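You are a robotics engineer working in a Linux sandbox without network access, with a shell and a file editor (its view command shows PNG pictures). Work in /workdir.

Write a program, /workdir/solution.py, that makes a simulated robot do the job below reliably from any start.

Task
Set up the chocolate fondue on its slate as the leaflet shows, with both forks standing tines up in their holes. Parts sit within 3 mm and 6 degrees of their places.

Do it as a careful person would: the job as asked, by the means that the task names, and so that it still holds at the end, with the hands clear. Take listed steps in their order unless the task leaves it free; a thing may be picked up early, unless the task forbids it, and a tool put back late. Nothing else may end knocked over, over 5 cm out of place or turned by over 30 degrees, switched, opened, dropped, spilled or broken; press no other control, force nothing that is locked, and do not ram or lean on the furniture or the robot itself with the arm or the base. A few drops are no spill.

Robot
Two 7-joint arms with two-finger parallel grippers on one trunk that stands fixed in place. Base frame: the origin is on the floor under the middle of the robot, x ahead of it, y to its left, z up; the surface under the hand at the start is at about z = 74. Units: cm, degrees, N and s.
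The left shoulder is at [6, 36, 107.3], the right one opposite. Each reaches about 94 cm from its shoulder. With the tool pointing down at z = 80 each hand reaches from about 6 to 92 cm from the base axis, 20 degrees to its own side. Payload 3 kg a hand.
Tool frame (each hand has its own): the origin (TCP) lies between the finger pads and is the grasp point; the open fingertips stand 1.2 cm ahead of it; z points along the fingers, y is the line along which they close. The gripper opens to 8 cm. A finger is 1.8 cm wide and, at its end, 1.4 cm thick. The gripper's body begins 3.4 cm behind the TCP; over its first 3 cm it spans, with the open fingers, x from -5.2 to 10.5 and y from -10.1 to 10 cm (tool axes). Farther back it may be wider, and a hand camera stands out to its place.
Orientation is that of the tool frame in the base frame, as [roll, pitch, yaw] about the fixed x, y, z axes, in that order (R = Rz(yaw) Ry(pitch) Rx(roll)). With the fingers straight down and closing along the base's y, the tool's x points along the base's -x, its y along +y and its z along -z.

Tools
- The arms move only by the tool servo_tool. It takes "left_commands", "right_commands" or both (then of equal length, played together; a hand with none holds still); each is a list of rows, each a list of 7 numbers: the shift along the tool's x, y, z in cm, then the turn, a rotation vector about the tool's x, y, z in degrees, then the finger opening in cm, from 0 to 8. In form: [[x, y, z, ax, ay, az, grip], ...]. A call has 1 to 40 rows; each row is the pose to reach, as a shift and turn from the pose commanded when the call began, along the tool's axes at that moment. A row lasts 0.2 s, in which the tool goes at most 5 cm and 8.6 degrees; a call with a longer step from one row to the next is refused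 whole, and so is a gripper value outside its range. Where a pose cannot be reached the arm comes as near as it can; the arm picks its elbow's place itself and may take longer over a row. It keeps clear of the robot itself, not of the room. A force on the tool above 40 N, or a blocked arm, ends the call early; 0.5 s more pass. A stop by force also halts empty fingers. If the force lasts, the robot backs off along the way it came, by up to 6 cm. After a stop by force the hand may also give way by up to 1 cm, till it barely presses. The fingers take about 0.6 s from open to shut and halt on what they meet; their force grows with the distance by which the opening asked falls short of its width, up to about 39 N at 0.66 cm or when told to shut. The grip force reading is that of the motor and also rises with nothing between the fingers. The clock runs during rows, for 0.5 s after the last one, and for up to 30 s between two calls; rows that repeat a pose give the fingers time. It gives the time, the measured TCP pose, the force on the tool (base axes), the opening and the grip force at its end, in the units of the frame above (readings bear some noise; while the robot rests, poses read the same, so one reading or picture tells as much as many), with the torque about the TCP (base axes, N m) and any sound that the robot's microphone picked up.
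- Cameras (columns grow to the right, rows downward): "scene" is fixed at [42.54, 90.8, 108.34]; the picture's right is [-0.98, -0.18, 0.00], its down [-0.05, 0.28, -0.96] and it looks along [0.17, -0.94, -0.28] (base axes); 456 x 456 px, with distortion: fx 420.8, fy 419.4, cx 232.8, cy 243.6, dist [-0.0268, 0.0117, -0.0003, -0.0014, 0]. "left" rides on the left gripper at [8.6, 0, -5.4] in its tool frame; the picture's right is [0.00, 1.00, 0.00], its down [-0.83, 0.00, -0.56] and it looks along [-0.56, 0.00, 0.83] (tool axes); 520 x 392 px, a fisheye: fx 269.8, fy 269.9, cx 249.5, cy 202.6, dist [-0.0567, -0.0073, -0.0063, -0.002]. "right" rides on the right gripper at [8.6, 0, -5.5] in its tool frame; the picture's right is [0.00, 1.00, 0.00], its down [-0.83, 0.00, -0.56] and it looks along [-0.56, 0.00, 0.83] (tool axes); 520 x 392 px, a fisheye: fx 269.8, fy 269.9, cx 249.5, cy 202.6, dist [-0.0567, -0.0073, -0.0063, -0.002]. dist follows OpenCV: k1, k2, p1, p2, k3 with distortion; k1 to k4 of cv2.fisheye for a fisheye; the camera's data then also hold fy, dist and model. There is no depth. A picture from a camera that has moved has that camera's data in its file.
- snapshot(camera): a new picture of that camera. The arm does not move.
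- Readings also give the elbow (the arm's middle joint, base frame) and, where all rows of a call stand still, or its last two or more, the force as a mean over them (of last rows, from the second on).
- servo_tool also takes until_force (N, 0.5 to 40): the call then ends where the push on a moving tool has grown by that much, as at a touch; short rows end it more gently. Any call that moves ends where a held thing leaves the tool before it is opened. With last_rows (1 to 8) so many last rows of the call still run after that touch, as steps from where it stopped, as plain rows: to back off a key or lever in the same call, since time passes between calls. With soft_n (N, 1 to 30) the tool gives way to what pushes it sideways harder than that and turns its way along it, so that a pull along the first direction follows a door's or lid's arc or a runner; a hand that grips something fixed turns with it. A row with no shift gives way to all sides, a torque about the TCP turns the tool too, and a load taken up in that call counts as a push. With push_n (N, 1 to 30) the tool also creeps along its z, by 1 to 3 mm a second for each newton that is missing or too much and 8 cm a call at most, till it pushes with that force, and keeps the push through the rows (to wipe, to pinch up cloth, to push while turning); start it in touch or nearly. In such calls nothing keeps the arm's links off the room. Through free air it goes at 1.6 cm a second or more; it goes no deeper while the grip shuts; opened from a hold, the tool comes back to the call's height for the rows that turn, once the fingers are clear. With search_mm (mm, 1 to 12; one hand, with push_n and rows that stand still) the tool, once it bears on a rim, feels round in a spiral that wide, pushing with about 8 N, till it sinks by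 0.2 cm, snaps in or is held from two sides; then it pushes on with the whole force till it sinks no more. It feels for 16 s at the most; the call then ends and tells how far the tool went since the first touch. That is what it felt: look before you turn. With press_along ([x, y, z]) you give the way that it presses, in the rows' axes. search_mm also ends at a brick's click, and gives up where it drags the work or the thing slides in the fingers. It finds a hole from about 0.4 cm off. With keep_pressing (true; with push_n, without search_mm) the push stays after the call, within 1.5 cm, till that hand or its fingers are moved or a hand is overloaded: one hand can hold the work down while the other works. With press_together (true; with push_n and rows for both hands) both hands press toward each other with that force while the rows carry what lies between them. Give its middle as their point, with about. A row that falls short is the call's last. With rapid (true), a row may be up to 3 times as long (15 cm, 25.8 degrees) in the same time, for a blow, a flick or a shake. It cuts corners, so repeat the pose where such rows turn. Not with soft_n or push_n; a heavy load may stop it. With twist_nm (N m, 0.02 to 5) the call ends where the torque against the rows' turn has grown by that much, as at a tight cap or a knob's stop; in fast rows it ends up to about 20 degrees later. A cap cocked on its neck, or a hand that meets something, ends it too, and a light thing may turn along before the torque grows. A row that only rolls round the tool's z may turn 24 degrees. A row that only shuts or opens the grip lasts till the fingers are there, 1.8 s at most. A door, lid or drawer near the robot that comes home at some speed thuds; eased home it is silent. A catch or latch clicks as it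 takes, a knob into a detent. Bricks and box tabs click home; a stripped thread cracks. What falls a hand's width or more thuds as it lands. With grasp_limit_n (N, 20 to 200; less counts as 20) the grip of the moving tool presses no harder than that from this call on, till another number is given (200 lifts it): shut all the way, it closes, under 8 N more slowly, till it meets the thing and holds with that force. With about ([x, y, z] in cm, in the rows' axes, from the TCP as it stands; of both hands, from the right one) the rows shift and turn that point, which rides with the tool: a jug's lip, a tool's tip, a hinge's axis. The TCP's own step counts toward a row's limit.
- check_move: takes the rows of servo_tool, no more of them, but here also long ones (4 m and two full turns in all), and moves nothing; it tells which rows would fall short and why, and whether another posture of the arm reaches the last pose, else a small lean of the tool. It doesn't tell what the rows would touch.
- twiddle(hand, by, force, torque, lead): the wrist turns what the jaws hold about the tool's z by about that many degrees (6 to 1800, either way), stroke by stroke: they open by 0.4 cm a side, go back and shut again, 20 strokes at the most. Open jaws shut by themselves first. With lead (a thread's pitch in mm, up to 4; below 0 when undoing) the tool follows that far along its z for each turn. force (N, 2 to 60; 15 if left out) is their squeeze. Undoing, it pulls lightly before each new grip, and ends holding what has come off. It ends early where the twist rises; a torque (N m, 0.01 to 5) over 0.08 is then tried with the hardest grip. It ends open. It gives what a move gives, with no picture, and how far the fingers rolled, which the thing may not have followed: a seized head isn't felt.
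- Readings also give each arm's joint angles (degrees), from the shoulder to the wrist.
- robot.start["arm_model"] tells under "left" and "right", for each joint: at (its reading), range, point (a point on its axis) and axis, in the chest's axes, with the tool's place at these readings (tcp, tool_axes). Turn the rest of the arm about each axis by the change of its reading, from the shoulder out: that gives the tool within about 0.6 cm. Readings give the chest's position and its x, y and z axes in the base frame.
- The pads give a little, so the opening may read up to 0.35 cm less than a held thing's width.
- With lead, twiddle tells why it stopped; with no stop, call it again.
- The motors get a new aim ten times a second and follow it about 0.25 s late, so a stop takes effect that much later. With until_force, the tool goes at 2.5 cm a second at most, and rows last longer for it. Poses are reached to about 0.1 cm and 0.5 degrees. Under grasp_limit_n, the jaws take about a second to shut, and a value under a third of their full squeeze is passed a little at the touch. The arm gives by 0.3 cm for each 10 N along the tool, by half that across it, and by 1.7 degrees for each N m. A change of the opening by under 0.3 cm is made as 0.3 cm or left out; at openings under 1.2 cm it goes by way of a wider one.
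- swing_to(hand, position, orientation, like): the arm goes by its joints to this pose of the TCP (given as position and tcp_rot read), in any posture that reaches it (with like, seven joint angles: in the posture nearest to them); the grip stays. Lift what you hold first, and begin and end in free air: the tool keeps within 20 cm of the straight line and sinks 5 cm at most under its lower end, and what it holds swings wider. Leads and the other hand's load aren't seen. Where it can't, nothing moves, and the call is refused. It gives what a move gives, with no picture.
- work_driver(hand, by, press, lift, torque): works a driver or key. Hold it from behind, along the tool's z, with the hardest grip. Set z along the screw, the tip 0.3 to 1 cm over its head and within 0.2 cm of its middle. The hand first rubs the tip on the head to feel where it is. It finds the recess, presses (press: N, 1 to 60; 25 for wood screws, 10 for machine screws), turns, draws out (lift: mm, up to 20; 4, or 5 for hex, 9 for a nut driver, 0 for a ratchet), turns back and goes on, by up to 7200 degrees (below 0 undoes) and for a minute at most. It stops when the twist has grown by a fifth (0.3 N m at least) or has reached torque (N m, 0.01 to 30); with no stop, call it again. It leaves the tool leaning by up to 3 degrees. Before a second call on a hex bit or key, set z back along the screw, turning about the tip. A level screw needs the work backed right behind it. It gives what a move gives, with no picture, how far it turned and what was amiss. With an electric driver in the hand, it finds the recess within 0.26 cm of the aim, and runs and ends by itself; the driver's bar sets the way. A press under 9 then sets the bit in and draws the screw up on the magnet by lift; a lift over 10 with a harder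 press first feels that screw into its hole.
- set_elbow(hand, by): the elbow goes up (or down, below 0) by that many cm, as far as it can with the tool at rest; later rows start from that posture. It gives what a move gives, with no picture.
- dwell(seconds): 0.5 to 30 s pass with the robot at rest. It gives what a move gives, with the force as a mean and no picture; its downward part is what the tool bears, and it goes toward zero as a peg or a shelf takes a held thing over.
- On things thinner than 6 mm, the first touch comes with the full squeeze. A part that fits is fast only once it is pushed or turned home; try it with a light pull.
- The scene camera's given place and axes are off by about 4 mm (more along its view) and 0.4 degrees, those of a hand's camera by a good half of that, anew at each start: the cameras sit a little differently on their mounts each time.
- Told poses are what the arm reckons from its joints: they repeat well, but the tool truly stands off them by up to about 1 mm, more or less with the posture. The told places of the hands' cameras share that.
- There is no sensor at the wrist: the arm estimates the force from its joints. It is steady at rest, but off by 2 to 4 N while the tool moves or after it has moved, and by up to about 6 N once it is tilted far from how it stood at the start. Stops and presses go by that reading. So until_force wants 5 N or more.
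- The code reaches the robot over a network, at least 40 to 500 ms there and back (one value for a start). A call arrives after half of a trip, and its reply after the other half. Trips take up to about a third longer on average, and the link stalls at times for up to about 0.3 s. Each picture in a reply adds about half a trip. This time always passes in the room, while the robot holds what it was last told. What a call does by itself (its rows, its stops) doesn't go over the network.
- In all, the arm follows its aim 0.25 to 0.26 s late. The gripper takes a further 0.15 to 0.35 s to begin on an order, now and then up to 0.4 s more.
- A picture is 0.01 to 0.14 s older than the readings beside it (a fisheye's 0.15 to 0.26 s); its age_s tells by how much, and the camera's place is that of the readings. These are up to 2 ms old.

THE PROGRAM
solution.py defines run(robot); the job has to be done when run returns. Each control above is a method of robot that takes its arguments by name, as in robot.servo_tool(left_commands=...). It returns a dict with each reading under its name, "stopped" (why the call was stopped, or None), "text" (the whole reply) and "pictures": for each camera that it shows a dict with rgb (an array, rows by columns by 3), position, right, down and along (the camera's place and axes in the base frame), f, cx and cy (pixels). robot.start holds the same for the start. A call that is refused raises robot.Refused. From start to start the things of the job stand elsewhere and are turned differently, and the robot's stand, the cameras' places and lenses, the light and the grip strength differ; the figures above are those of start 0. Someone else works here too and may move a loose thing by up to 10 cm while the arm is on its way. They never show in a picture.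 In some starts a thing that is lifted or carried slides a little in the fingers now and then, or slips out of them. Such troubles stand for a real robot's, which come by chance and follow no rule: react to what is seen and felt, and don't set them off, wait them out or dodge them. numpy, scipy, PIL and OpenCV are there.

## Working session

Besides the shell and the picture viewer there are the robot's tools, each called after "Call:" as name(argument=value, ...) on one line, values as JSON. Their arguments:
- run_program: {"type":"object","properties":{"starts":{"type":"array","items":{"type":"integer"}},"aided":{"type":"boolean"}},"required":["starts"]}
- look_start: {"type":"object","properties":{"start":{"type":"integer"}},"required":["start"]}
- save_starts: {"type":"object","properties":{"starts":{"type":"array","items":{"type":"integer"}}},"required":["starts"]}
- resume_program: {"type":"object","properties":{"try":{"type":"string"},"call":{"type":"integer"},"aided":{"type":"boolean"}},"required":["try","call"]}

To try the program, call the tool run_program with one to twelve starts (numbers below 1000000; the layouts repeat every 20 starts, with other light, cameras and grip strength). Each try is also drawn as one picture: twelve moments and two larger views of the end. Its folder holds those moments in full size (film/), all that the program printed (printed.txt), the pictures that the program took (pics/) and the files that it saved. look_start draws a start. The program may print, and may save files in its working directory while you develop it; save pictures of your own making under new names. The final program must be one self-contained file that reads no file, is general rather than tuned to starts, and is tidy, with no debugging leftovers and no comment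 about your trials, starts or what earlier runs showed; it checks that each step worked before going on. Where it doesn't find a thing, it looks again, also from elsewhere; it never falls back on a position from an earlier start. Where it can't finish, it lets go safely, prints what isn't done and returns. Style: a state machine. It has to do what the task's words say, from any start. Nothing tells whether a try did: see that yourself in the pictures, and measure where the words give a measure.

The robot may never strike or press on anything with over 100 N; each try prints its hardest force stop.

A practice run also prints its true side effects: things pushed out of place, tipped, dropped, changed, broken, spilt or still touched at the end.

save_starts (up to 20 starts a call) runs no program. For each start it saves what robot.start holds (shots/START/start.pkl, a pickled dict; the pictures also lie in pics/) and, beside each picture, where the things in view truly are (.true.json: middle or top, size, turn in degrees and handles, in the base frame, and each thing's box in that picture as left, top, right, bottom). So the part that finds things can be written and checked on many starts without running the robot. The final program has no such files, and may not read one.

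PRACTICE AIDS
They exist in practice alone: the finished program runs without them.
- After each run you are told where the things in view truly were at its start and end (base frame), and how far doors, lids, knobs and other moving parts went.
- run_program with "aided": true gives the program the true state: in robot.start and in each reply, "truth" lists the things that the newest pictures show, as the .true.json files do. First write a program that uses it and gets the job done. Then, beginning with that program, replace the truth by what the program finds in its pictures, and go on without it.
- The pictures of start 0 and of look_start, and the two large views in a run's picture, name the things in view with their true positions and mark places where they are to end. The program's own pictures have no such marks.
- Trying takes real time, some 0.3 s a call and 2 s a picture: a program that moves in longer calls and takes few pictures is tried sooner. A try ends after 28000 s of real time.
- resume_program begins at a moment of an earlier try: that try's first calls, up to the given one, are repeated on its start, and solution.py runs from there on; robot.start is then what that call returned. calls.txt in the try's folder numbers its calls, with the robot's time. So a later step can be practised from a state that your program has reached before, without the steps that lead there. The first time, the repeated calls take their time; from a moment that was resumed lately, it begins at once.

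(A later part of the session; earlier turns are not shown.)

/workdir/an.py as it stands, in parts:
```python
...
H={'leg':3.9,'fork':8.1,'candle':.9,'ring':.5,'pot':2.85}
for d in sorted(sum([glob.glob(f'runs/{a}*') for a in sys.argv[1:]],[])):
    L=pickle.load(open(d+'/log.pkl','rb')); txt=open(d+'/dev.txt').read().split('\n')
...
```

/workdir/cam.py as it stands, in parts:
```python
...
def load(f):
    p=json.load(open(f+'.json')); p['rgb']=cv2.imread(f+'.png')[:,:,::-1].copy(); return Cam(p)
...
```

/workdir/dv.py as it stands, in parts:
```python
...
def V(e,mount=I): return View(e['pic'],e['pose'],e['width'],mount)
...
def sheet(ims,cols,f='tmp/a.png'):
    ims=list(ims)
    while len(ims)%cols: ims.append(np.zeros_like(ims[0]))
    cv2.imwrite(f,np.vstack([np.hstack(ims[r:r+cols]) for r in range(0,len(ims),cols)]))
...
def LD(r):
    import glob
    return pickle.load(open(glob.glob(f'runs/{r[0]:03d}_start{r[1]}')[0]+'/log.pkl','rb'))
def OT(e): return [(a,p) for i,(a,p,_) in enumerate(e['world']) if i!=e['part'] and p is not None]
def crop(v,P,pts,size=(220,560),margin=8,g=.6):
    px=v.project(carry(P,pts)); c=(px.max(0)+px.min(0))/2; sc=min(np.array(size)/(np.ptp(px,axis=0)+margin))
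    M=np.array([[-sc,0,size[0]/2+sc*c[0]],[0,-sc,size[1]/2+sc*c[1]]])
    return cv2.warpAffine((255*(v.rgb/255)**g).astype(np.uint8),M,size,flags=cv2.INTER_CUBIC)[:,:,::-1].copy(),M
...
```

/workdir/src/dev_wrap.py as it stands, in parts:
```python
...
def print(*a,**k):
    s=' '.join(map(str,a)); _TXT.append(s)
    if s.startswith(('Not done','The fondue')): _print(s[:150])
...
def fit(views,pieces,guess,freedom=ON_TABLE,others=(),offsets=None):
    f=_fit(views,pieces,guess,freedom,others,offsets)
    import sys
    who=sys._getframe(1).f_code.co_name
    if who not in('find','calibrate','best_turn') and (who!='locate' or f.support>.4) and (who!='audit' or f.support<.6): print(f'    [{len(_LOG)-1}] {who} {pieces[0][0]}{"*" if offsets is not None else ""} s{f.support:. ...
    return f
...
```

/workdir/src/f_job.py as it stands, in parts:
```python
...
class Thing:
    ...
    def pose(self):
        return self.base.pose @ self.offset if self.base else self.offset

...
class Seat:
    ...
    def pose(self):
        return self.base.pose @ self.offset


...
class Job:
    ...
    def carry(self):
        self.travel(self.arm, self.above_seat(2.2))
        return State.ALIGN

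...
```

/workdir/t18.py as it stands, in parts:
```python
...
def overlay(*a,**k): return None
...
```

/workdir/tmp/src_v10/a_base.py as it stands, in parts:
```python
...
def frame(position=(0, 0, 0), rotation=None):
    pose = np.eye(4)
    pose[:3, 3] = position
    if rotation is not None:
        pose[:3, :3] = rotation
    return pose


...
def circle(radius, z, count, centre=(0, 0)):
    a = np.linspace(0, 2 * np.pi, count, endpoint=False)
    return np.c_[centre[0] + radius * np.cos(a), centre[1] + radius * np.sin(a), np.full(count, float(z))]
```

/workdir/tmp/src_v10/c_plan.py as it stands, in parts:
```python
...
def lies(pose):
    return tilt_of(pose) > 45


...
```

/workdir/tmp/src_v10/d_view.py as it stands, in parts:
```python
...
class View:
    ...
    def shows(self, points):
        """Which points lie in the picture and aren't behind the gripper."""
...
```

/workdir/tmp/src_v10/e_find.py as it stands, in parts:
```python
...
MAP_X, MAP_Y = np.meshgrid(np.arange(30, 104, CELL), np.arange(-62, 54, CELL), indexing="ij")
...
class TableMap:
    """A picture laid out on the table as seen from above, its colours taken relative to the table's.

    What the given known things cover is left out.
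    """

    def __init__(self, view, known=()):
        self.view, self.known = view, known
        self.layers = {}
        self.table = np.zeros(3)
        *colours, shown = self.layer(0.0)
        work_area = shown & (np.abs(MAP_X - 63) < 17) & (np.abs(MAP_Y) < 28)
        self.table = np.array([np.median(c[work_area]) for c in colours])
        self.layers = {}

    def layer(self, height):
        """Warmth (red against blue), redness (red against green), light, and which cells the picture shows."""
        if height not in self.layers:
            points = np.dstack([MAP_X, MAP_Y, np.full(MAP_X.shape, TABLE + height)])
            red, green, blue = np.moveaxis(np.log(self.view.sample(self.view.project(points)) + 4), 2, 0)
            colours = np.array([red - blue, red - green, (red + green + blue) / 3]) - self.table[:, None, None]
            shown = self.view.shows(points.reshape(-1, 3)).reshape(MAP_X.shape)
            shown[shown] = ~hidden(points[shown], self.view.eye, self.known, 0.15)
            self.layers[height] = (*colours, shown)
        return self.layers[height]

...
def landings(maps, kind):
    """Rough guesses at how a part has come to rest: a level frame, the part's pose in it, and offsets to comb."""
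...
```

```bash
cd /workdir && sed -i "s/'  truth \[(('/'      truth'/" an.py && python an.py 011 | cut -c1-190
```

```text
== runs/011_start0 48 pics; lowers 1
    carry leg 1 t98.0 | DROP leg 11 25 [60.16  6.59 79.25]
    carry leg 1 t98.0 | SETBACK forced drop
    recover leg 1 t103.2 | SOUND ['heard: thud']
    search leg 1 t108.5 | LOCATE leg 3 (array([ 62.14, -12.07,  76.54]), array([ 0.01, -0.02,  1.  ]))
    search leg 1 t108.5 | truth [([60.9, -7.2, 79.6], -76.0, 0), ([62.3, -12.6, 79.6], -76.0, 0), ([-7.9, 20.9, 5.3], 109.0, 90)]
    approach leg 1 t121.5 | TROUBLE the leg isn't where it was
    search leg 1 t142.6 | LOCATE leg 3 (array([ 67.7 , -40.12,  76.66]), array([ 0.99, -0.11, -0.09]))
    search leg 1 t142.6 | truth [([60.9, -7.2, 79.6], -76.0, 0), ([62.3, -12.6, 79.6], -76.0, 0), ([-7.9, 20.9, 5.3], 109.0, 90)]
    carry leg 1 t194.3 | DROP leg 18 22 [70.51 13.45 78.26]
    carry leg 1 t194.3 | SETBACK forced drop
    search leg 1 t205.9 | LOCATE leg 3 (array([ 62.44, -12.25,  76.  ]), array([0.01, 0.04, 1.  ]))
    search leg 1 t205.9 | truth [([71.1, 12.9, 79.5], -105.0, 15), ([62.4, -12.6, 79.6], -76.0, 0), ([-7.9, 20.9, 5.3], 109.0, 90)]
    approach leg 1 t233.0 | TROUBLE the leg isn't where it was
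    search leg 1 t238.3 | LOCATE leg 3 (array([100.99, -62.75,  75.06]), array([-0.58,  0.8 , -0.11]))
    search leg 1 t238.3 | truth [([71.1, 12.9, 79.5], -105.0, 15), ([62.4, -12.6, 79.6], -76.0, 0), ([-7.9, 20.9, 5.3], 109.0, 90)]
    carry leg 1 t286.5 | SOUND ['heard: thud']
    carry leg 1 t286.5 | DROP leg 15 31 [63.05  5.99 85.27]
    carry leg 1 t286.5 | SETBACK forced drop
    search leg 1 t298.0 | LOCATE leg 3 (array([ 69.28, -45.9 ,  76.37]), array([-0.26,  0.92,  0.29]))
    search leg 1 t298.0 | truth [([71.1, 12.8, 79.5], -105.0, 15), ([43.0, -5.1, 74.7], -141.0, 90), ([-7.9, 20.9, 5.3], 109.0, 90)]
    choose leg 1 t310.9 | TROUBLE no hand can get at the leg
    park leg 1 t310.9 | Not done: leg 1, leg 2, leg 3, ring, pot, fork 1, fork 2 (no hand can get at the leg).
== runs/011_start1 108 pics; lowers 16
    carry candle t75.8 | DROP candle 10 22 [69.23 -0.49 79.07]
    carry candle t75.8 | SETBACK forced drop
    search candle t89.3 | LOCATE candle 3 None
    search candle t89.3 | truth [([76.3, -1.6, 74.9], 101.0, 0)]
    search candle t89.3 | LOCATE candle 7 (array([76.2 , -1.77, 74.06]), array([-0.04, -0.  ,  1.  ]))
    search candle t89.3 | truth [([76.3, -1.6, 74.9], 101.0, 0)]
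    approach candle t137.3 | TROUBLE the candle isn't where it was
    search candle t167.6 | LOCATE candle 3 (array([80.41,  3.35, 74.06]), array([-0.01, -0.01,  1.  ]))
    search candle t167.6 | truth [([80.5, 3.4, 74.9], 100.0, 0)]
    insert candle t228.8 | lower True [ 0.02 -0.01  0.87] -> [-0.04  0.    0.63] [0.5, -1.0, -1.2]
    insert candle t228.8 | lower True [-0.04  0.    0.63] -> [-0.15  0.02  0.48] [-0.1, 0.9, 1.1]
    insert candle t236.8 | lower True [ 0.01 -0.03  0.86] -> [ 0.02 -0.02  0.53] [1.3, -0.6, 0.2]
    insert candle t236.8 | lower True [ 0.02 -0.02  0.53] -> [ 0.01 -0.02  0.51] [1.3, -0.1, -0.2]
    check candle t257.0 | TROUBLE the candle isn't where it was
    search candle t259.8 | LOCATE candle 3 (array([63.86, -1.07, 75.79]), array([0.13, 0.29, 0.95]))
    search candle t259.8 | truth [([64.1, -0.7, 76.8], 33.0, 18)]
    carry fork 2 t638.8 | DROP fork 4 31 [ 66.32 -21.39  81.68]
    carry fork 2 t638.8 | SETBACK forced drop
    search fork 2 t649.5 | LOCATE fork 3 (array([ 68.46, -23.58,  75.09]), array([0.01, 0.  , 1.  ]))
    search fork 2 t649.5 | truth [([52.0, 0.9, 82.7], 158.0, 0), ([68.7, -23.5, 83.3], -118.0, 0)]
    grasp fork 2 t683.2 | SETBACK the fingers missed the fork
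    insert fork 2 t720.2 | lower True [0.07 0.02 1.65] -> [0.08 0.05 1.53] [1.1, -0.5, 2.3]
    insert fork 2 t720.2 | lower True [0.08 0.05 1.53] -> [0.05 0.14 1.53] [0.8, -0.3, 3.2]
    feel fork 2 t733.7 | lower True [1.05 0.58 2.86] -> [1.07 0.65 1.18] [1.7, -0.7, 3.3]
    feel fork 2 t733.7 | slid 0.13
    [28] lift candle true offset in tool [-0.32  0.05  0.11] tilt 0 w 3.69
    [41] lift candle true offset in tool [ 0.58 -0.02 -0.35] tilt 18 w 3.7
== runs/011_start2 43 pics; lowers 3
    carry candle t75.6 | DROP candle 11 18 [64.35  4.18 78.79]
    carry candle t75.6 | SETBACK forced drop
    search candle t91.1 | LOCATE candle 3 (array([61.55,  1.39, 75.94]), array([-0.01,  0.  ,  1.  ]))
    search candle t91.1 | truth [([61.6, 1.5, 76.9], 24.0, 0)]
    insert leg 1 t191.2 | lower True [0.02 0.   1.15] -> [-0.01  0.01  0.79] [1.1, 0.9, -0.3]
    carry leg 2 t227.2 | DROP leg 5 34 [ 63.8  -14.65  83.71]
    carry leg 2 t227.2 | SETBACK forced drop
    search leg 2 t238.7 | LOCATE leg 3 (array([ 77.87, -47.64,  74.71]), array([-1.  , -0.04, -0.01]))
    search leg 2 t238.7 | truth [([64.2, -20.8, 77.3], -177.0, 90), ([62.2, -23.0, 79.6], -107.0, 0), ([68.7, 2.7, 79.0], -34.0, 0)]
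    carry leg 2 t286.7 | SOUND ['heard: thud']
    carry leg 2 t286.7 | DROP leg 10 27 [62.86 -7.19 85.16]
    carry leg 2 t286.7 | SETBACK forced drop
    search leg 2 t299.2 | LOCATE leg 3 (array([101.92, -63.16,  77.14]), array([-0.58,  0.75, -0.31]))
    search leg 2 t299.2 | truth [([64.2, -20.9, 77.3], -177.0, 90), ([62.7, -8.9, 76.7], -179.0, 90), ([68.7, 2.7, 79.0], -34.0, 0)]
    choose leg 2 t313.7 | TROUBLE no hand can get at the leg
    park leg 2 t313.7 | Not done: leg 2, leg 3, ring, pot, fork 1, fork 2 (no hand can get at the leg).
== runs/011_start3 47 pics; lowers 3
    lift leg 3 t184.8 | SETBACK the leg has slipped out
    search leg 3 t191.4 | LOCATE leg 3 (array([ 66.76, -20.13,  75.64]), array([-0.,  0.,  1.]))
    search leg 3 t191.4 | truth [([66.8, -20.2, 79.6], -65.0, 0), ([79.7, -3.8, 79.0], -99.0, 0), ([71.8, -4.6, 79.0], -39.0, 0)]
    carry leg 3 t237.3 | DROP leg 18 27 [75.05  2.84 82.33]
    carry leg 3 t237.3 | SETBACK forced drop
    search leg 3 t249.1 | LOCATE leg 3 None
    search leg 3 t249.1 | truth [([74.5, 4.5, 76.7], -28.0, 90), ([79.7, -3.8, 79.0], -99.0, 0), ([71.8, -4.6, 79.0], -39.0, 0)]
    search leg 3 t249.1 | LOCATE leg 7 None
    search leg 3 t249.1 | truth [([74.5, 4.5, 76.7], -28.0, 90), ([79.7, -3.8, 79.0], -99.0, 0), ([71.8, -4.6, 79.0], -39.0, 0)]
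    search leg 3 t249.1 | TROUBLE not found: leg
    park leg 3 t289.2 | Not done: leg 3, ring, pot, fork 1, fork 2 (not found: leg).
    [13] align candle true offset in tool [0.13 0.04 0.27] tilt 1 w 3.67
    [32] lift leg true offset in tool [0.24 0.02 2.51] tilt 0 w 0.76
== runs/011_start4 47 pics; lowers 3
    carry candle t64.6 | DROP candle 12 16 [68.82 -0.54 78.2 ]
    carry candle t64.6 | SETBACK forced drop
    search candle t78.0 | LOCATE candle 3 (array([68.75, -0.55, 75.34]), array([ 0.02, -0.01,  1.  ]))
    search candle t78.0 | truth [([68.7, -0.6, 76.3], 50.0, 0)]
    carry leg 1 t116.8 | DROP leg 6 33 [ 51.64 -10.82  79.2 ]
    carry leg 1 t116.8 | SETBACK forced drop
    search leg 1 t126.4 | LOCATE leg 3 (array([ 78.41, -59.03,  74.18]), array([-0.52,  0.84,  0.19]))
    search leg 1 t126.4 | truth [([57.3, -16.3, 79.6], -88.0, 0), ([57.5, -21.8, 79.6], -88.0, 0), ([51.7, -11.7, 75.8], 64.0, 112)]
    insert leg 1 t178.1 | lower True [0.01 0.01 1.18] -> [-0.01  0.02  0.8 ] [0.4, 1.9, -1.3]
    carry leg 2 t208.8 | DROP leg 12 27 [56.62 -6.64 85.13]
    carry leg 2 t208.8 | SETBACK forced drop
    search leg 2 t219.3 | LOCATE leg 3 None
    search leg 2 t219.3 | truth [([71.5, 3.0, 79.0], 8.0, 0), ([54.4, -10.0, 77.9], -85.0, 0), ([51.7, -11.7, 75.8], 64.0, 112)]
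    search leg 2 t219.3 | LOCATE leg 7 (array([54.41, -9.89, 73.99]), array([-0.  , -0.01,  1.  ]))
    search leg 2 t219.3 | truth [([71.5, 3.0, 79.0], 8.0, 0), ([54.4, -10.0, 77.9], -85.0, 0), ([51.7, -11.7, 75.8], 64.0, 112)]
    choose leg 2 t326.7 | TROUBLE no hand can get at the leg
    park leg 2 t326.7 | Not done: leg 3, ring, pot, fork 1, fork 2 (no hand can get at the leg).
== runs/011_start5 16 pics; lowers 0
    carry candle t66.6 | DROP candle 12 19 [55.76  2.6  78.77]
    carry candle t66.6 | SETBACK forced drop
    search candle t77.8 | LOCATE candle 3 (array([ 30.61, -42.04,  73.85]), array([ 0.03, -0.08,  1.  ]))
    search candle t77.8 | truth [([55.4, 0.3, 76.9], -73.0, 0)]
    approach candle t91.7 | TROUBLE the candle isn't where it was
    search candle t101.2 | SETBACK the arm falls short of its aim
    search candle t106.5 | SETBACK the arm falls short of its aim
    search candle t110.3 | SETBACK the arm falls short of its aim
    search candle t114.1 | SETBACK the arm falls short of its aim
    park candle t117.8 | Not done: candle, leg 1, leg 2, leg 3, ring, pot, fork 1, fork 2 (the arm falls short of its aim).
== runs/011_start6 34 pics; lowers 2
    carry candle t72.9 | DROP candle 11 20 [54.6  -1.87 78.06]
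    carry candle t72.9 | SETBACK forced drop
    search candle t87.4 | LOCATE candle 3 (array([47.72, -3.28, 73.98]), array([-0.02,  0.  ,  1.  ]))
    search candle t87.4 | truth [([47.7, -3.2, 74.9], 3.0, 0)]
    carry leg 1 t176.0 | DROP leg 21 25 [62.6   5.81 78.21]
    carry leg 1 t176.0 | SETBACK forced drop
    search leg 1 t190.1 | LOCATE leg 3 (array([ 66.04, -15.88,  76.58]), array([ 0.05, -0.02,  1.  ]))
    search leg 1 t190.1 | truth [([66.7, -16.3, 79.6], -80.0, 0), ([67.6, -21.8, 79.6], -80.0, 0), ([62.7, 5.8, 79.0], -76.0, 0)]
    carry leg 1 t236.2 | STOP stopped in row 27 (right hand): the force on the tool passed its limit at 56 N (the readings are from aft
    carry leg 1 t236.2 | SETBACK stopped in row 27 (right hand): the force on the tool passed its limit at 56 N (the readings are from 
    carry leg 1 t246.0 | STOP stopped in row 5 (right hand): the force on the tool passed its limit at 49 N (the readings are from afte
    carry leg 1 t246.0 | SETBACK stopped in row 5 (right hand): the force on the tool passed its limit at 49 N (the readings are from a
    carry leg 1 t250.8 | STOP stopped in row 5 (right hand): the force on the tool passed its limit at 48 N (the readings are from afte
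    carry leg 1 t250.8 | SETBACK stopped in row 5 (right hand): the force on the tool passed its limit at 48 N (the readings are from a
    carry leg 1 t255.6 | STOP stopped in row 4 (right hand): the force on the tool passed its limit at 40 N (the readings are from afte
    carry leg 1 t255.6 | SETBACK stopped in row 4 (right hand): the force on the tool passed its limit at 40 N (the readings are from a
    carry leg 1 t260.1 | STOP stopped in row 5 (right hand): the force on the tool passed its limit at 61 N (the readings are from afte
    carry leg 1 t260.1 | SETBACK stopped in row 5 (right hand): the force on the tool passed its limit at 61 N (the readings are from a
    carry leg 1 t266.4 | STOP stopped in row 5 (right hand): the force on the tool passed its limit at 57 N (the readings are from afte
    carry leg 1 t266.4 | SETBACK stopped in row 5 (right hand): the force on the tool passed its limit at 57 N (the readings are from a
    put_back leg 1 t268.2 | lower True [ 11.21 -19.02   3.61] -> [ 11.22 -18.99   1.96] [2.3, 0.9, 1.6]
    check leg 1 t281.1 | TROUBLE the leg isn't where it was
    park leg 1 t281.1 | Not done: leg 1, leg 2, leg 3, ring, pot, fork 1, fork 2 (the leg isn't where it was).
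    [32] lift leg true offset in tool [-0.56 -0.    0.83] tilt 0 w 1.33
== runs/011_start7 85 pics; lowers 19
    carry leg 1 t104.4 | DROP leg 17 27 [66.08  4.22 79.32]
    carry leg 1 t104.4 | SETBACK forced drop
    search leg 1 t116.6 | LOCATE leg 3 (array([34.54, -8.11, 73.99]), array([-0., -0.,  1.]))
    search leg 1 t116.6 | truth [([64.4, -19.2, 79.6], -63.0, 0), ([67.0, -24.2, 79.6], -63.0, 0), ([64.3, -9.9, 74.7], 126.0, 90)]
    approach leg 1 t130.4 | TROUBLE the leg isn't where it was
    search leg 1 t144.6 | LOCATE leg 3 (array([ 66.31, -23.95,  76.12]), array([-0.01,  0.01,  1.  ]))
    search leg 1 t144.6 | truth [([64.4, -19.2, 79.6], -63.0, 0), ([67.0, -24.2, 79.6], -63.0, 0), ([64.3, -9.9, 74.7], 126.0, 90)]
    feel leg 1 t204.9 | lower True [-1.11 -0.13  1.56] -> [-1.1  -0.13  1.09] [-0.3, 0.1, 0.4]
    feel leg 1 t204.9 | slid 0.42
    insert leg 1 t210.7 | lower True [-0.02  0.01  1.21] -> [-0.    0.01  0.91] [-0.5, 0.1, -0.5]
    insert leg 1 t210.7 | lower True [-0.    0.01  0.91] -> [0.01 0.   0.9 ] [-0.3, -0.4, -0.7]
    feel leg 1 t217.7 | lower True [-1.19 -0.16  2.13] -> [-1.09 -0.14  0.89] [1.3, -0.6, -0.5]
    feel leg 1 t217.7 | slid 0.41
    insert leg 1 t224.3 | lower True [-0.06  0.06  1.18] -> [-0.13  0.01  0.81] [1.4, -1.0, -0.6]
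    insert leg 1 t224.3 | lower True [-0.13  0.01  0.81] -> [-0.08 -0.03  0.68] [1.8, -0.1, -1.4]
    feel leg 1 t236.3 | lower True [-1.09 -0.15  1.67] -> [-1.03 -0.21  0.86] [1.0, -0.2, 0.2]
    feel leg 1 t236.3 | slid 0.37
    insert leg 1 t243.9 | lower True [0.1  0.01 1.1 ] -> [0.07 0.02 0.83] [0.2, -0.5, -0.8]
    insert leg 1 t243.9 | lower True [0.07 0.02 0.83] -> [ 0.11 -0.    0.79] [1.1, -0.6, -1.9]
    feel leg 1 t253.4 | lower True [-1.09 -0.17  2.05] -> [-1.07 -0.21  0.9 ] [0.2, 0.0, 0.4]
    feel leg 1 t253.4 | slid 0.37
    insert leg 1 t259.9 | lower True [-0.11  0.01  1.15] -> [-0.11 -0.01  0.89] [0.6, -0.4, -0.9]
    insert leg 1 t259.9 | lower True [-0.11 -0.01  0.89] -> [-0.05 -0.02  0.88] [0.6, -0.4, -0.6]
    feel leg 1 t266.8 | lower True [-1.09 -0.15  2.06] -> [-1.08 -0.15  0.9 ] [0.2, -1.1, 0.1]
    feel leg 1 t266.8 | slid 0.37
    insert leg 1 t273.4 | lower True [0.01 0.12 1.15] -> [0.05 0.15 0.87] [1.1, -0.4, -0.6]
    insert leg 1 t273.4 | lower True [0.05 0.15 0.87] -> [0.03 0.14 0.83] [1.7, -1.2, -0.9]
    feel leg 1 t282.7 | lower True [-1.03 -0.19  2.03] -> [-1.05 -0.18  0.89] [1.1, -1.2, 0.7]
    feel leg 1 t282.7 | slid 0.36
    grasp leg 2 t312.2 | SETBACK the fingers missed the leg
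    grasp leg 3 t373.2 | SETBACK the fingers missed the leg
    grasp leg 3 t395.6 | SETBACK the fingers missed the leg
    grasp leg 3 t422.2 | SETBACK the fingers missed the leg
    grasp leg 3 t449.9 | SETBACK the fingers missed the leg
    grasp leg 3 t477.4 | SETBACK the fingers missed the leg
    grasp leg 3 t502.1 | SETBACK the fingers missed the leg
    grasp leg 3 t532.7 | SETBACK the fingers missed the leg
    grasp leg 3 t559.7 | SETBACK the fingers missed the leg
    choose leg 3 t569.1 | TROUBLE the fingers missed the leg
    park leg 3 t569.1 | Not done: leg 3, ring, pot, fork 1, fork 2 (the fingers missed the leg).
    [30] lift leg true offset in tool [-0.24  0.04  0.42] tilt 1 w 1.41
```

```bash
cd /workdir && cat > ls1.py <<'P'
import glob,sys
exec(open('dv.py').read())
def TT(e): t=e['truth']; return (t['things'] if isinstance(t,dict) else t) or []
def cases(*runs):
    out=[]
    for d in sorted(sum([glob.glob(f'runs/{a}*') for a in runs],[])):
        L=pickle.load(open(d+'/log.pkl','rb')); k=0
        while k<len(L):
            if L[k]['tag']!='search': k+=1; continue
            j=k
            while j<len(L) and L[j]['tag']=='search' and np.allclose(L[j]['lost'][0][1],L[k]['lost'][0][1]): j+=1
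            es=L[k:j]; kind,spot=es[0]['lost'][0]
            known=[(a,p) for a,p,_ in es[0]['world'] if p is not None]
            ts={tuple(t['centre']):t for e in es[:3] for t in TT(e) if t['name'].endswith(kind) and t['name'].split()[0] in('warmer','fondue')}
            H={'leg':3.9,'fork':8.1,'candle':.9,'ring':.5,'pot':2.85}[kind]
            ts=[t for t in ts.values() if t['centre'][2]>70 and all(np.linalg.norm(carry(p,(0,0,H))-t['centre'])>1 for a,p in known if a==kind)]
            out.append(dict(name=f'{d[5:]}:{k}',es=es,kind=kind,spot=spot,known=known,truth=ts,seats=es[0]['seats'],clutter=es[0]['clutter'])); k=j
    return out
def views(c,n=3): return [V(e,I if e['mount'] is None else e['mount']) for e in c['es'][:n]]
if __name__=='__main__':
    C=cases('010','011'); ims=[]
    for c in C:
        print(c['name'],c['kind'],len(c['es']),c['spot'][:3,3],[(t['centre'],t['tilt'],t['yaw']) for t in c['truth']])
    print(C[2]['truth'],C[4]['truth'])
    for c in C:
        if not c['truth'] or c['kind']=='ring': continue
        t=min(c['truth'],key=lambda t:np.linalg.norm(t['centre'][:2]-c['spot'][:2,3]))
        row=[]
        for v in views(c):
            im,M=crop(v,frame(t['centre']),circle(6,0,12),(170,170)); row.append(im)
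        while len(row)<3: row.append(row[0]*0)
        im=np.hstack(row); cv2.putText(im,c['name'][4:],(3,12),0,.4,(255,255,0),1); ims.append(im)
    sheet(ims,3)
P
python ls1.py | cut -c1-420
```

```text
010_start114:19 leg 3 [ 61.15 -23.67  79.15] [([61.4, -24.1, 79.6], 0, -77.0)]
010_start114:46 ring 3 [49.56 19.24 74.  ] [([51.2, 12.5, 74.5], 0, 95.0)]
011_start0:19 leg 3 [60.15  6.59 79.25] []
011_start0:24 leg 3 [ 62.28 -12.43  76.54] []
011_start0:32 leg 3 [70.51 13.45 78.26] [([71.1, 12.9, 79.5], 15, -105.0)]
011_start0:37 leg 3 [ 62.44 -12.25  76.  ] [([71.1, 12.9, 79.5], 15, -105.0)]
011_start0:45 leg 3 [63.05  5.99 85.27] [([71.1, 12.8, 79.5], 15, -105.0), ([43.0, -5.1, 74.7], 90, -141.0)]
011_start1:12 candle 7 [69.23 -0.49 79.07] [([76.3, -1.6, 74.9], 0, 101.0)]
011_start1:21 candle 3 [76.22 -1.69 74.06] [([80.5, 3.4, 74.9], 0, 100.0)]
011_start1:34 candle 3 [64.2  -0.26 75.4 ] [([64.1, -0.7, 76.8], 18, 33.0)]
011_start1:91 fork 3 [ 66.32 -21.4   81.68] [([68.7, -23.5, 83.3], 0, -118.0)]
011_start2:12 candle 3 [64.35  4.17 78.8 ] [([61.6, 1.5, 76.9], 0, 24.0)]
011_start2:33 leg 3 [ 63.8  -14.65  83.7 ] [([64.2, -20.8, 77.3], 90, -177.0)]
011_start2:40 leg 3 [62.86 -7.19 85.16] [([64.2, -20.9, 77.3], 90, -177.0), ([62.7, -8.9, 76.7], 90, -179.0)]
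011_start3:33 leg 3 [ 66.72 -20.1   75.79] [([66.8, -20.2, 79.6], 0, -65.0)]
011_start3:40 leg 7 [75.05  2.85 82.33] [([74.5, 4.5, 76.7], 90, -28.0)]
011_start4:12 candle 3 [68.82 -0.54 78.2 ] [([68.7, -0.6, 76.3], 0, 50.0)]
011_start4:19 leg 3 [ 51.64 -10.82  79.2 ] [([51.7, -11.7, 75.8], 112, 64.0)]
011_start4:33 leg 7 [56.62 -6.63 85.14] [([54.4, -10.0, 77.9], 0, -85.0), ([51.7, -11.7, 75.8], 112, 64.0)]
011_start5:12 candle 3 [55.76  2.6  78.77] [([55.4, 0.3, 76.9], 0, -73.0)]
011_start6:12 candle 3 [54.6  -1.87 78.05] [([47.7, -3.2, 74.9], 0, 3.0)]
011_start6:26 leg 3 [62.6   5.8  78.27] [([62.7, 5.8, 79.0], 0, -76.0)]
011_start7:19 leg 3 [66.08  4.23 79.32] [([64.3, -9.9, 74.7], 90, 126.0)]
011_start7:23 leg 3 [34.54 -8.11 73.99] [([64.3, -9.9, 74.7], 90, 126.0)]
[] [{'name': 'warmer leg', 'centre': [71.1, 12.9, 79.5], 'size': [1.4, 1.4, 7.8], 'yaw': -105.0, 'tilt': 15, 'foot_top_z': [75.5, 83.5]}]
```

View /workdir/tmp/a.png

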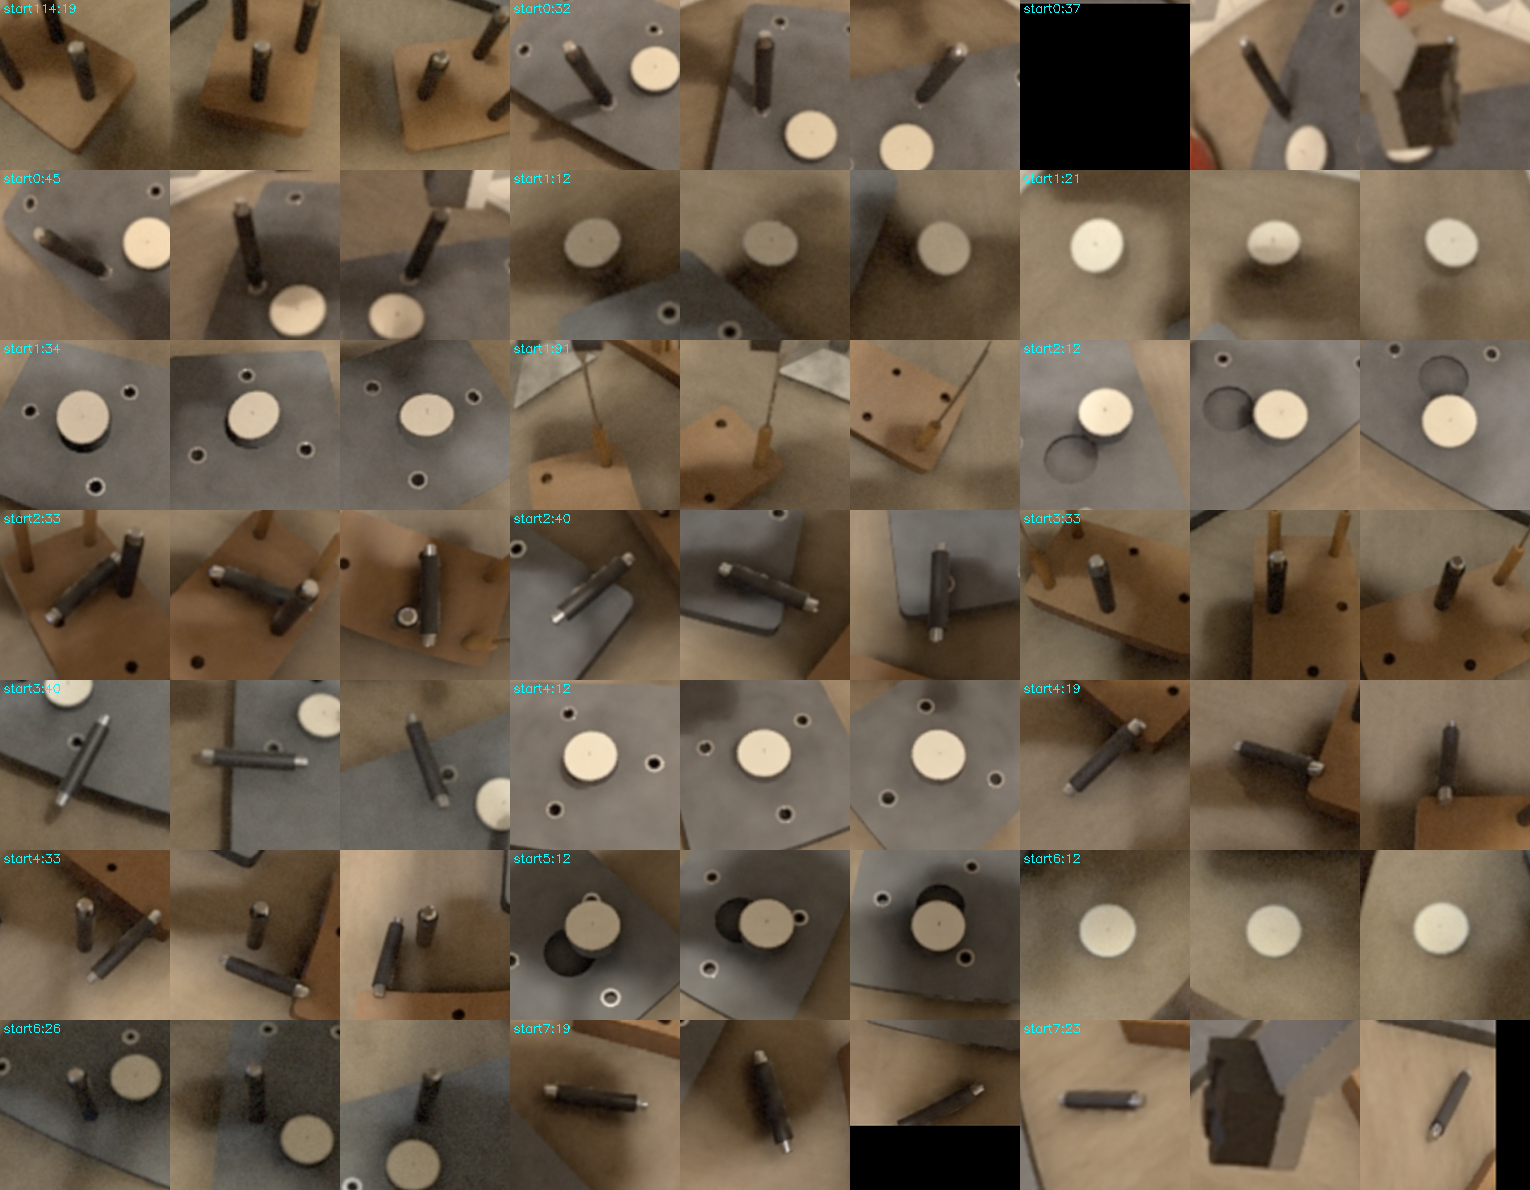

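```bash
cd /workdir && python - <<'P'
s=open('src/e_find.py').read()
def rep(a,b):
    global s
    assert s.count(a)==1,(s.count(a),a)
    s=s.replace(a,b)
rep('''    What the given known things cover is left out.
    """

    def __init__(self, view, known=()):
        self.view, self.known = view, known
        self.layers = {}
''','''    It can be limited to an area, less what known things cover there.
    """

    def __init__(self, view, area=True, known=()):
        self.view, self.area, self.known = view, True, ()
        self.layers = {}
''')
rep('''        self.table = np.array([np.median(c[work_area]) for c in colours])
        self.layers = {}
''','''        self.table = np.array([np.median(c[work_area]) for c in colours])
        self.area, self.known, self.layers = area, known, {}
''')
rep('shown = self.view.shows(points.reshape(-1, 3)).reshape(MAP_X.shape)','shown = self.view.shows(points.reshape(-1, 3)).reshape(MAP_X.shape) & self.area')
open('src/e_find.py','w').write(s)
P
cat > ls2.py <<'P'
exec(open('ls1.py').read().split("if __name__")[0])
C=cases('010','011')
H={'leg':3.9,'fork':8.1,'candle':.9,'ring':.5,'pot':2.85}
ims=[]
for c in C:
    if len(c['truth'])!=1: continue
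    t=np.array(c['truth'][0]['centre']); kind=c['kind']; vs=views(c); t0=time.time()
    area=np.hypot(MAP_X-c['spot'][0,3],MAP_Y-c['spot'][1,3])<20
    maps=[TableMap(v,area,c['known']) for v in vs]
    res=[]
    for level,resting,offs in [(s,I,None) for s in c['seats']]+list(landings(maps,kind)):
        f=fit(vs,[(kind,resting)],level,(0.3,0.3,0.2,0 if lies(resting) else 3,3,5),c['known'],offs)
        P=f.pose@resting; res.append((f.support,f.seen,np.linalg.norm(carry(P,(0,0,H[kind]))-t),np.linalg.norm(carry(level@resting,(0,0,H[kind]))-t),P))
    good=[r for r in res if r[2]<.45]; bad=[r for r in res if r[2]>=.45]
    g=max(good,key=lambda r:r[0]) if good else None; b=max(bad,key=lambda r:r[0]*min(r[1]/50,1))
    print(c['name'],kind,c['truth'][0]['tilt'],'good',g and np.array(g[:4]),'bad',np.array(b[:4]),'nearest seed',round(min(r[3] for r in res),2),round(time.time()-t0,1))
    if kind=='leg' and g:
        ims+=[overlay(v,[(kind,I)],g[4],c['known'],250,c['name'][4:]) for v in vs]
sheet(ims,6)
P
python ls2.py
```

```text
010_start114:19 leg 0 good [  0.8  192.     0.17   0.11] bad [ 0.76 52.    6.07  5.45] nearest seed 0.11 8.5
010_start114:46 ring 0 good [  0.69 513.     0.08   1.21] bad [  0.29 104.    25.24  25.32] nearest seed 0.25 10.0
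011_start0:32 leg 15 good None bad [  0.44 107.     8.37   8.88] nearest seed 0.44 7.2
011_start0:37 leg 15 good None bad [  0.39 192.    34.49  34.56] nearest seed 1.02 7.3
011_start1:12 candle 0 good [  0.95 158.     0.18   0.16] bad [ 0.34 99.    8.88  8.86] nearest seed 0.16 3.7
011_start1:21 candle 0 good [  0.97 157.     0.12   1.19] bad [  0.38 158.    11.19  11.34] nearest seed 0.15 4.2
011_start1:34 candle 18 good [  0.99 143.     0.22   0.24] bad [  0.6  120.     0.51   0.67] nearest seed 0.24 2.6
011_start1:91 fork 0 good [  0.9  134.     0.2    0.28] bad [  0.56 136.     0.81   0.82] nearest seed 0.22 6.9
011_start2:12 candle 0 good [  0.99 157.     0.13   0.69] bad [  0.32 131.    21.9   21.88] nearest seed 0.1 4.1
011_start2:33 leg 90 good [  0.59 178.     0.25   0.5 ] bad [  0.59 143.    23.42  22.77] nearest seed 0.5 8.1
011_start3:33 leg 0 good [  0.86 193.     0.11   0.31] bad [  0.77 150.     0.51   0.7 ] nearest seed 0.1 7.9
011_start3:40 leg 90 good None bad [ 0.5  84.    5.4   6.13] nearest seed 2.92 7.3
011_start4:12 candle 0 good [  1.   120.     0.1    0.14] bad [  0.34 119.    20.66  19.5 ] nearest seed 0.14 3.7
011_start4:19 leg 112 good None bad [ 0.82 81.    8.11  7.33] nearest seed 1.22 8.1
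011_start5:12 candle 0 good [  0.97 156.     0.12   0.62] bad [  0.31 120.     6.53   6.02] nearest seed 0.22 3.5
011_start6:12 candle 0 good [  0.97 154.     0.08   0.07] bad [  0.41 102.     9.26   9.65] nearest seed 0.07 4.1
011_start6:26 leg 0 good [  0.65 177.     0.09   0.09] bad [  0.55 192.     0.63   0.9 ] nearest seed 0.09 7.6
011_start7:19 leg 90 good [  0.71 181.     0.12   0.42] bad [  0.57 177.     0.45   0.42] nearest seed 0.42 7.5
011_start7:23 leg 90 good None bad [  0.37 142.    10.13  10.1 ] nearest seed 10.1 7.9
```

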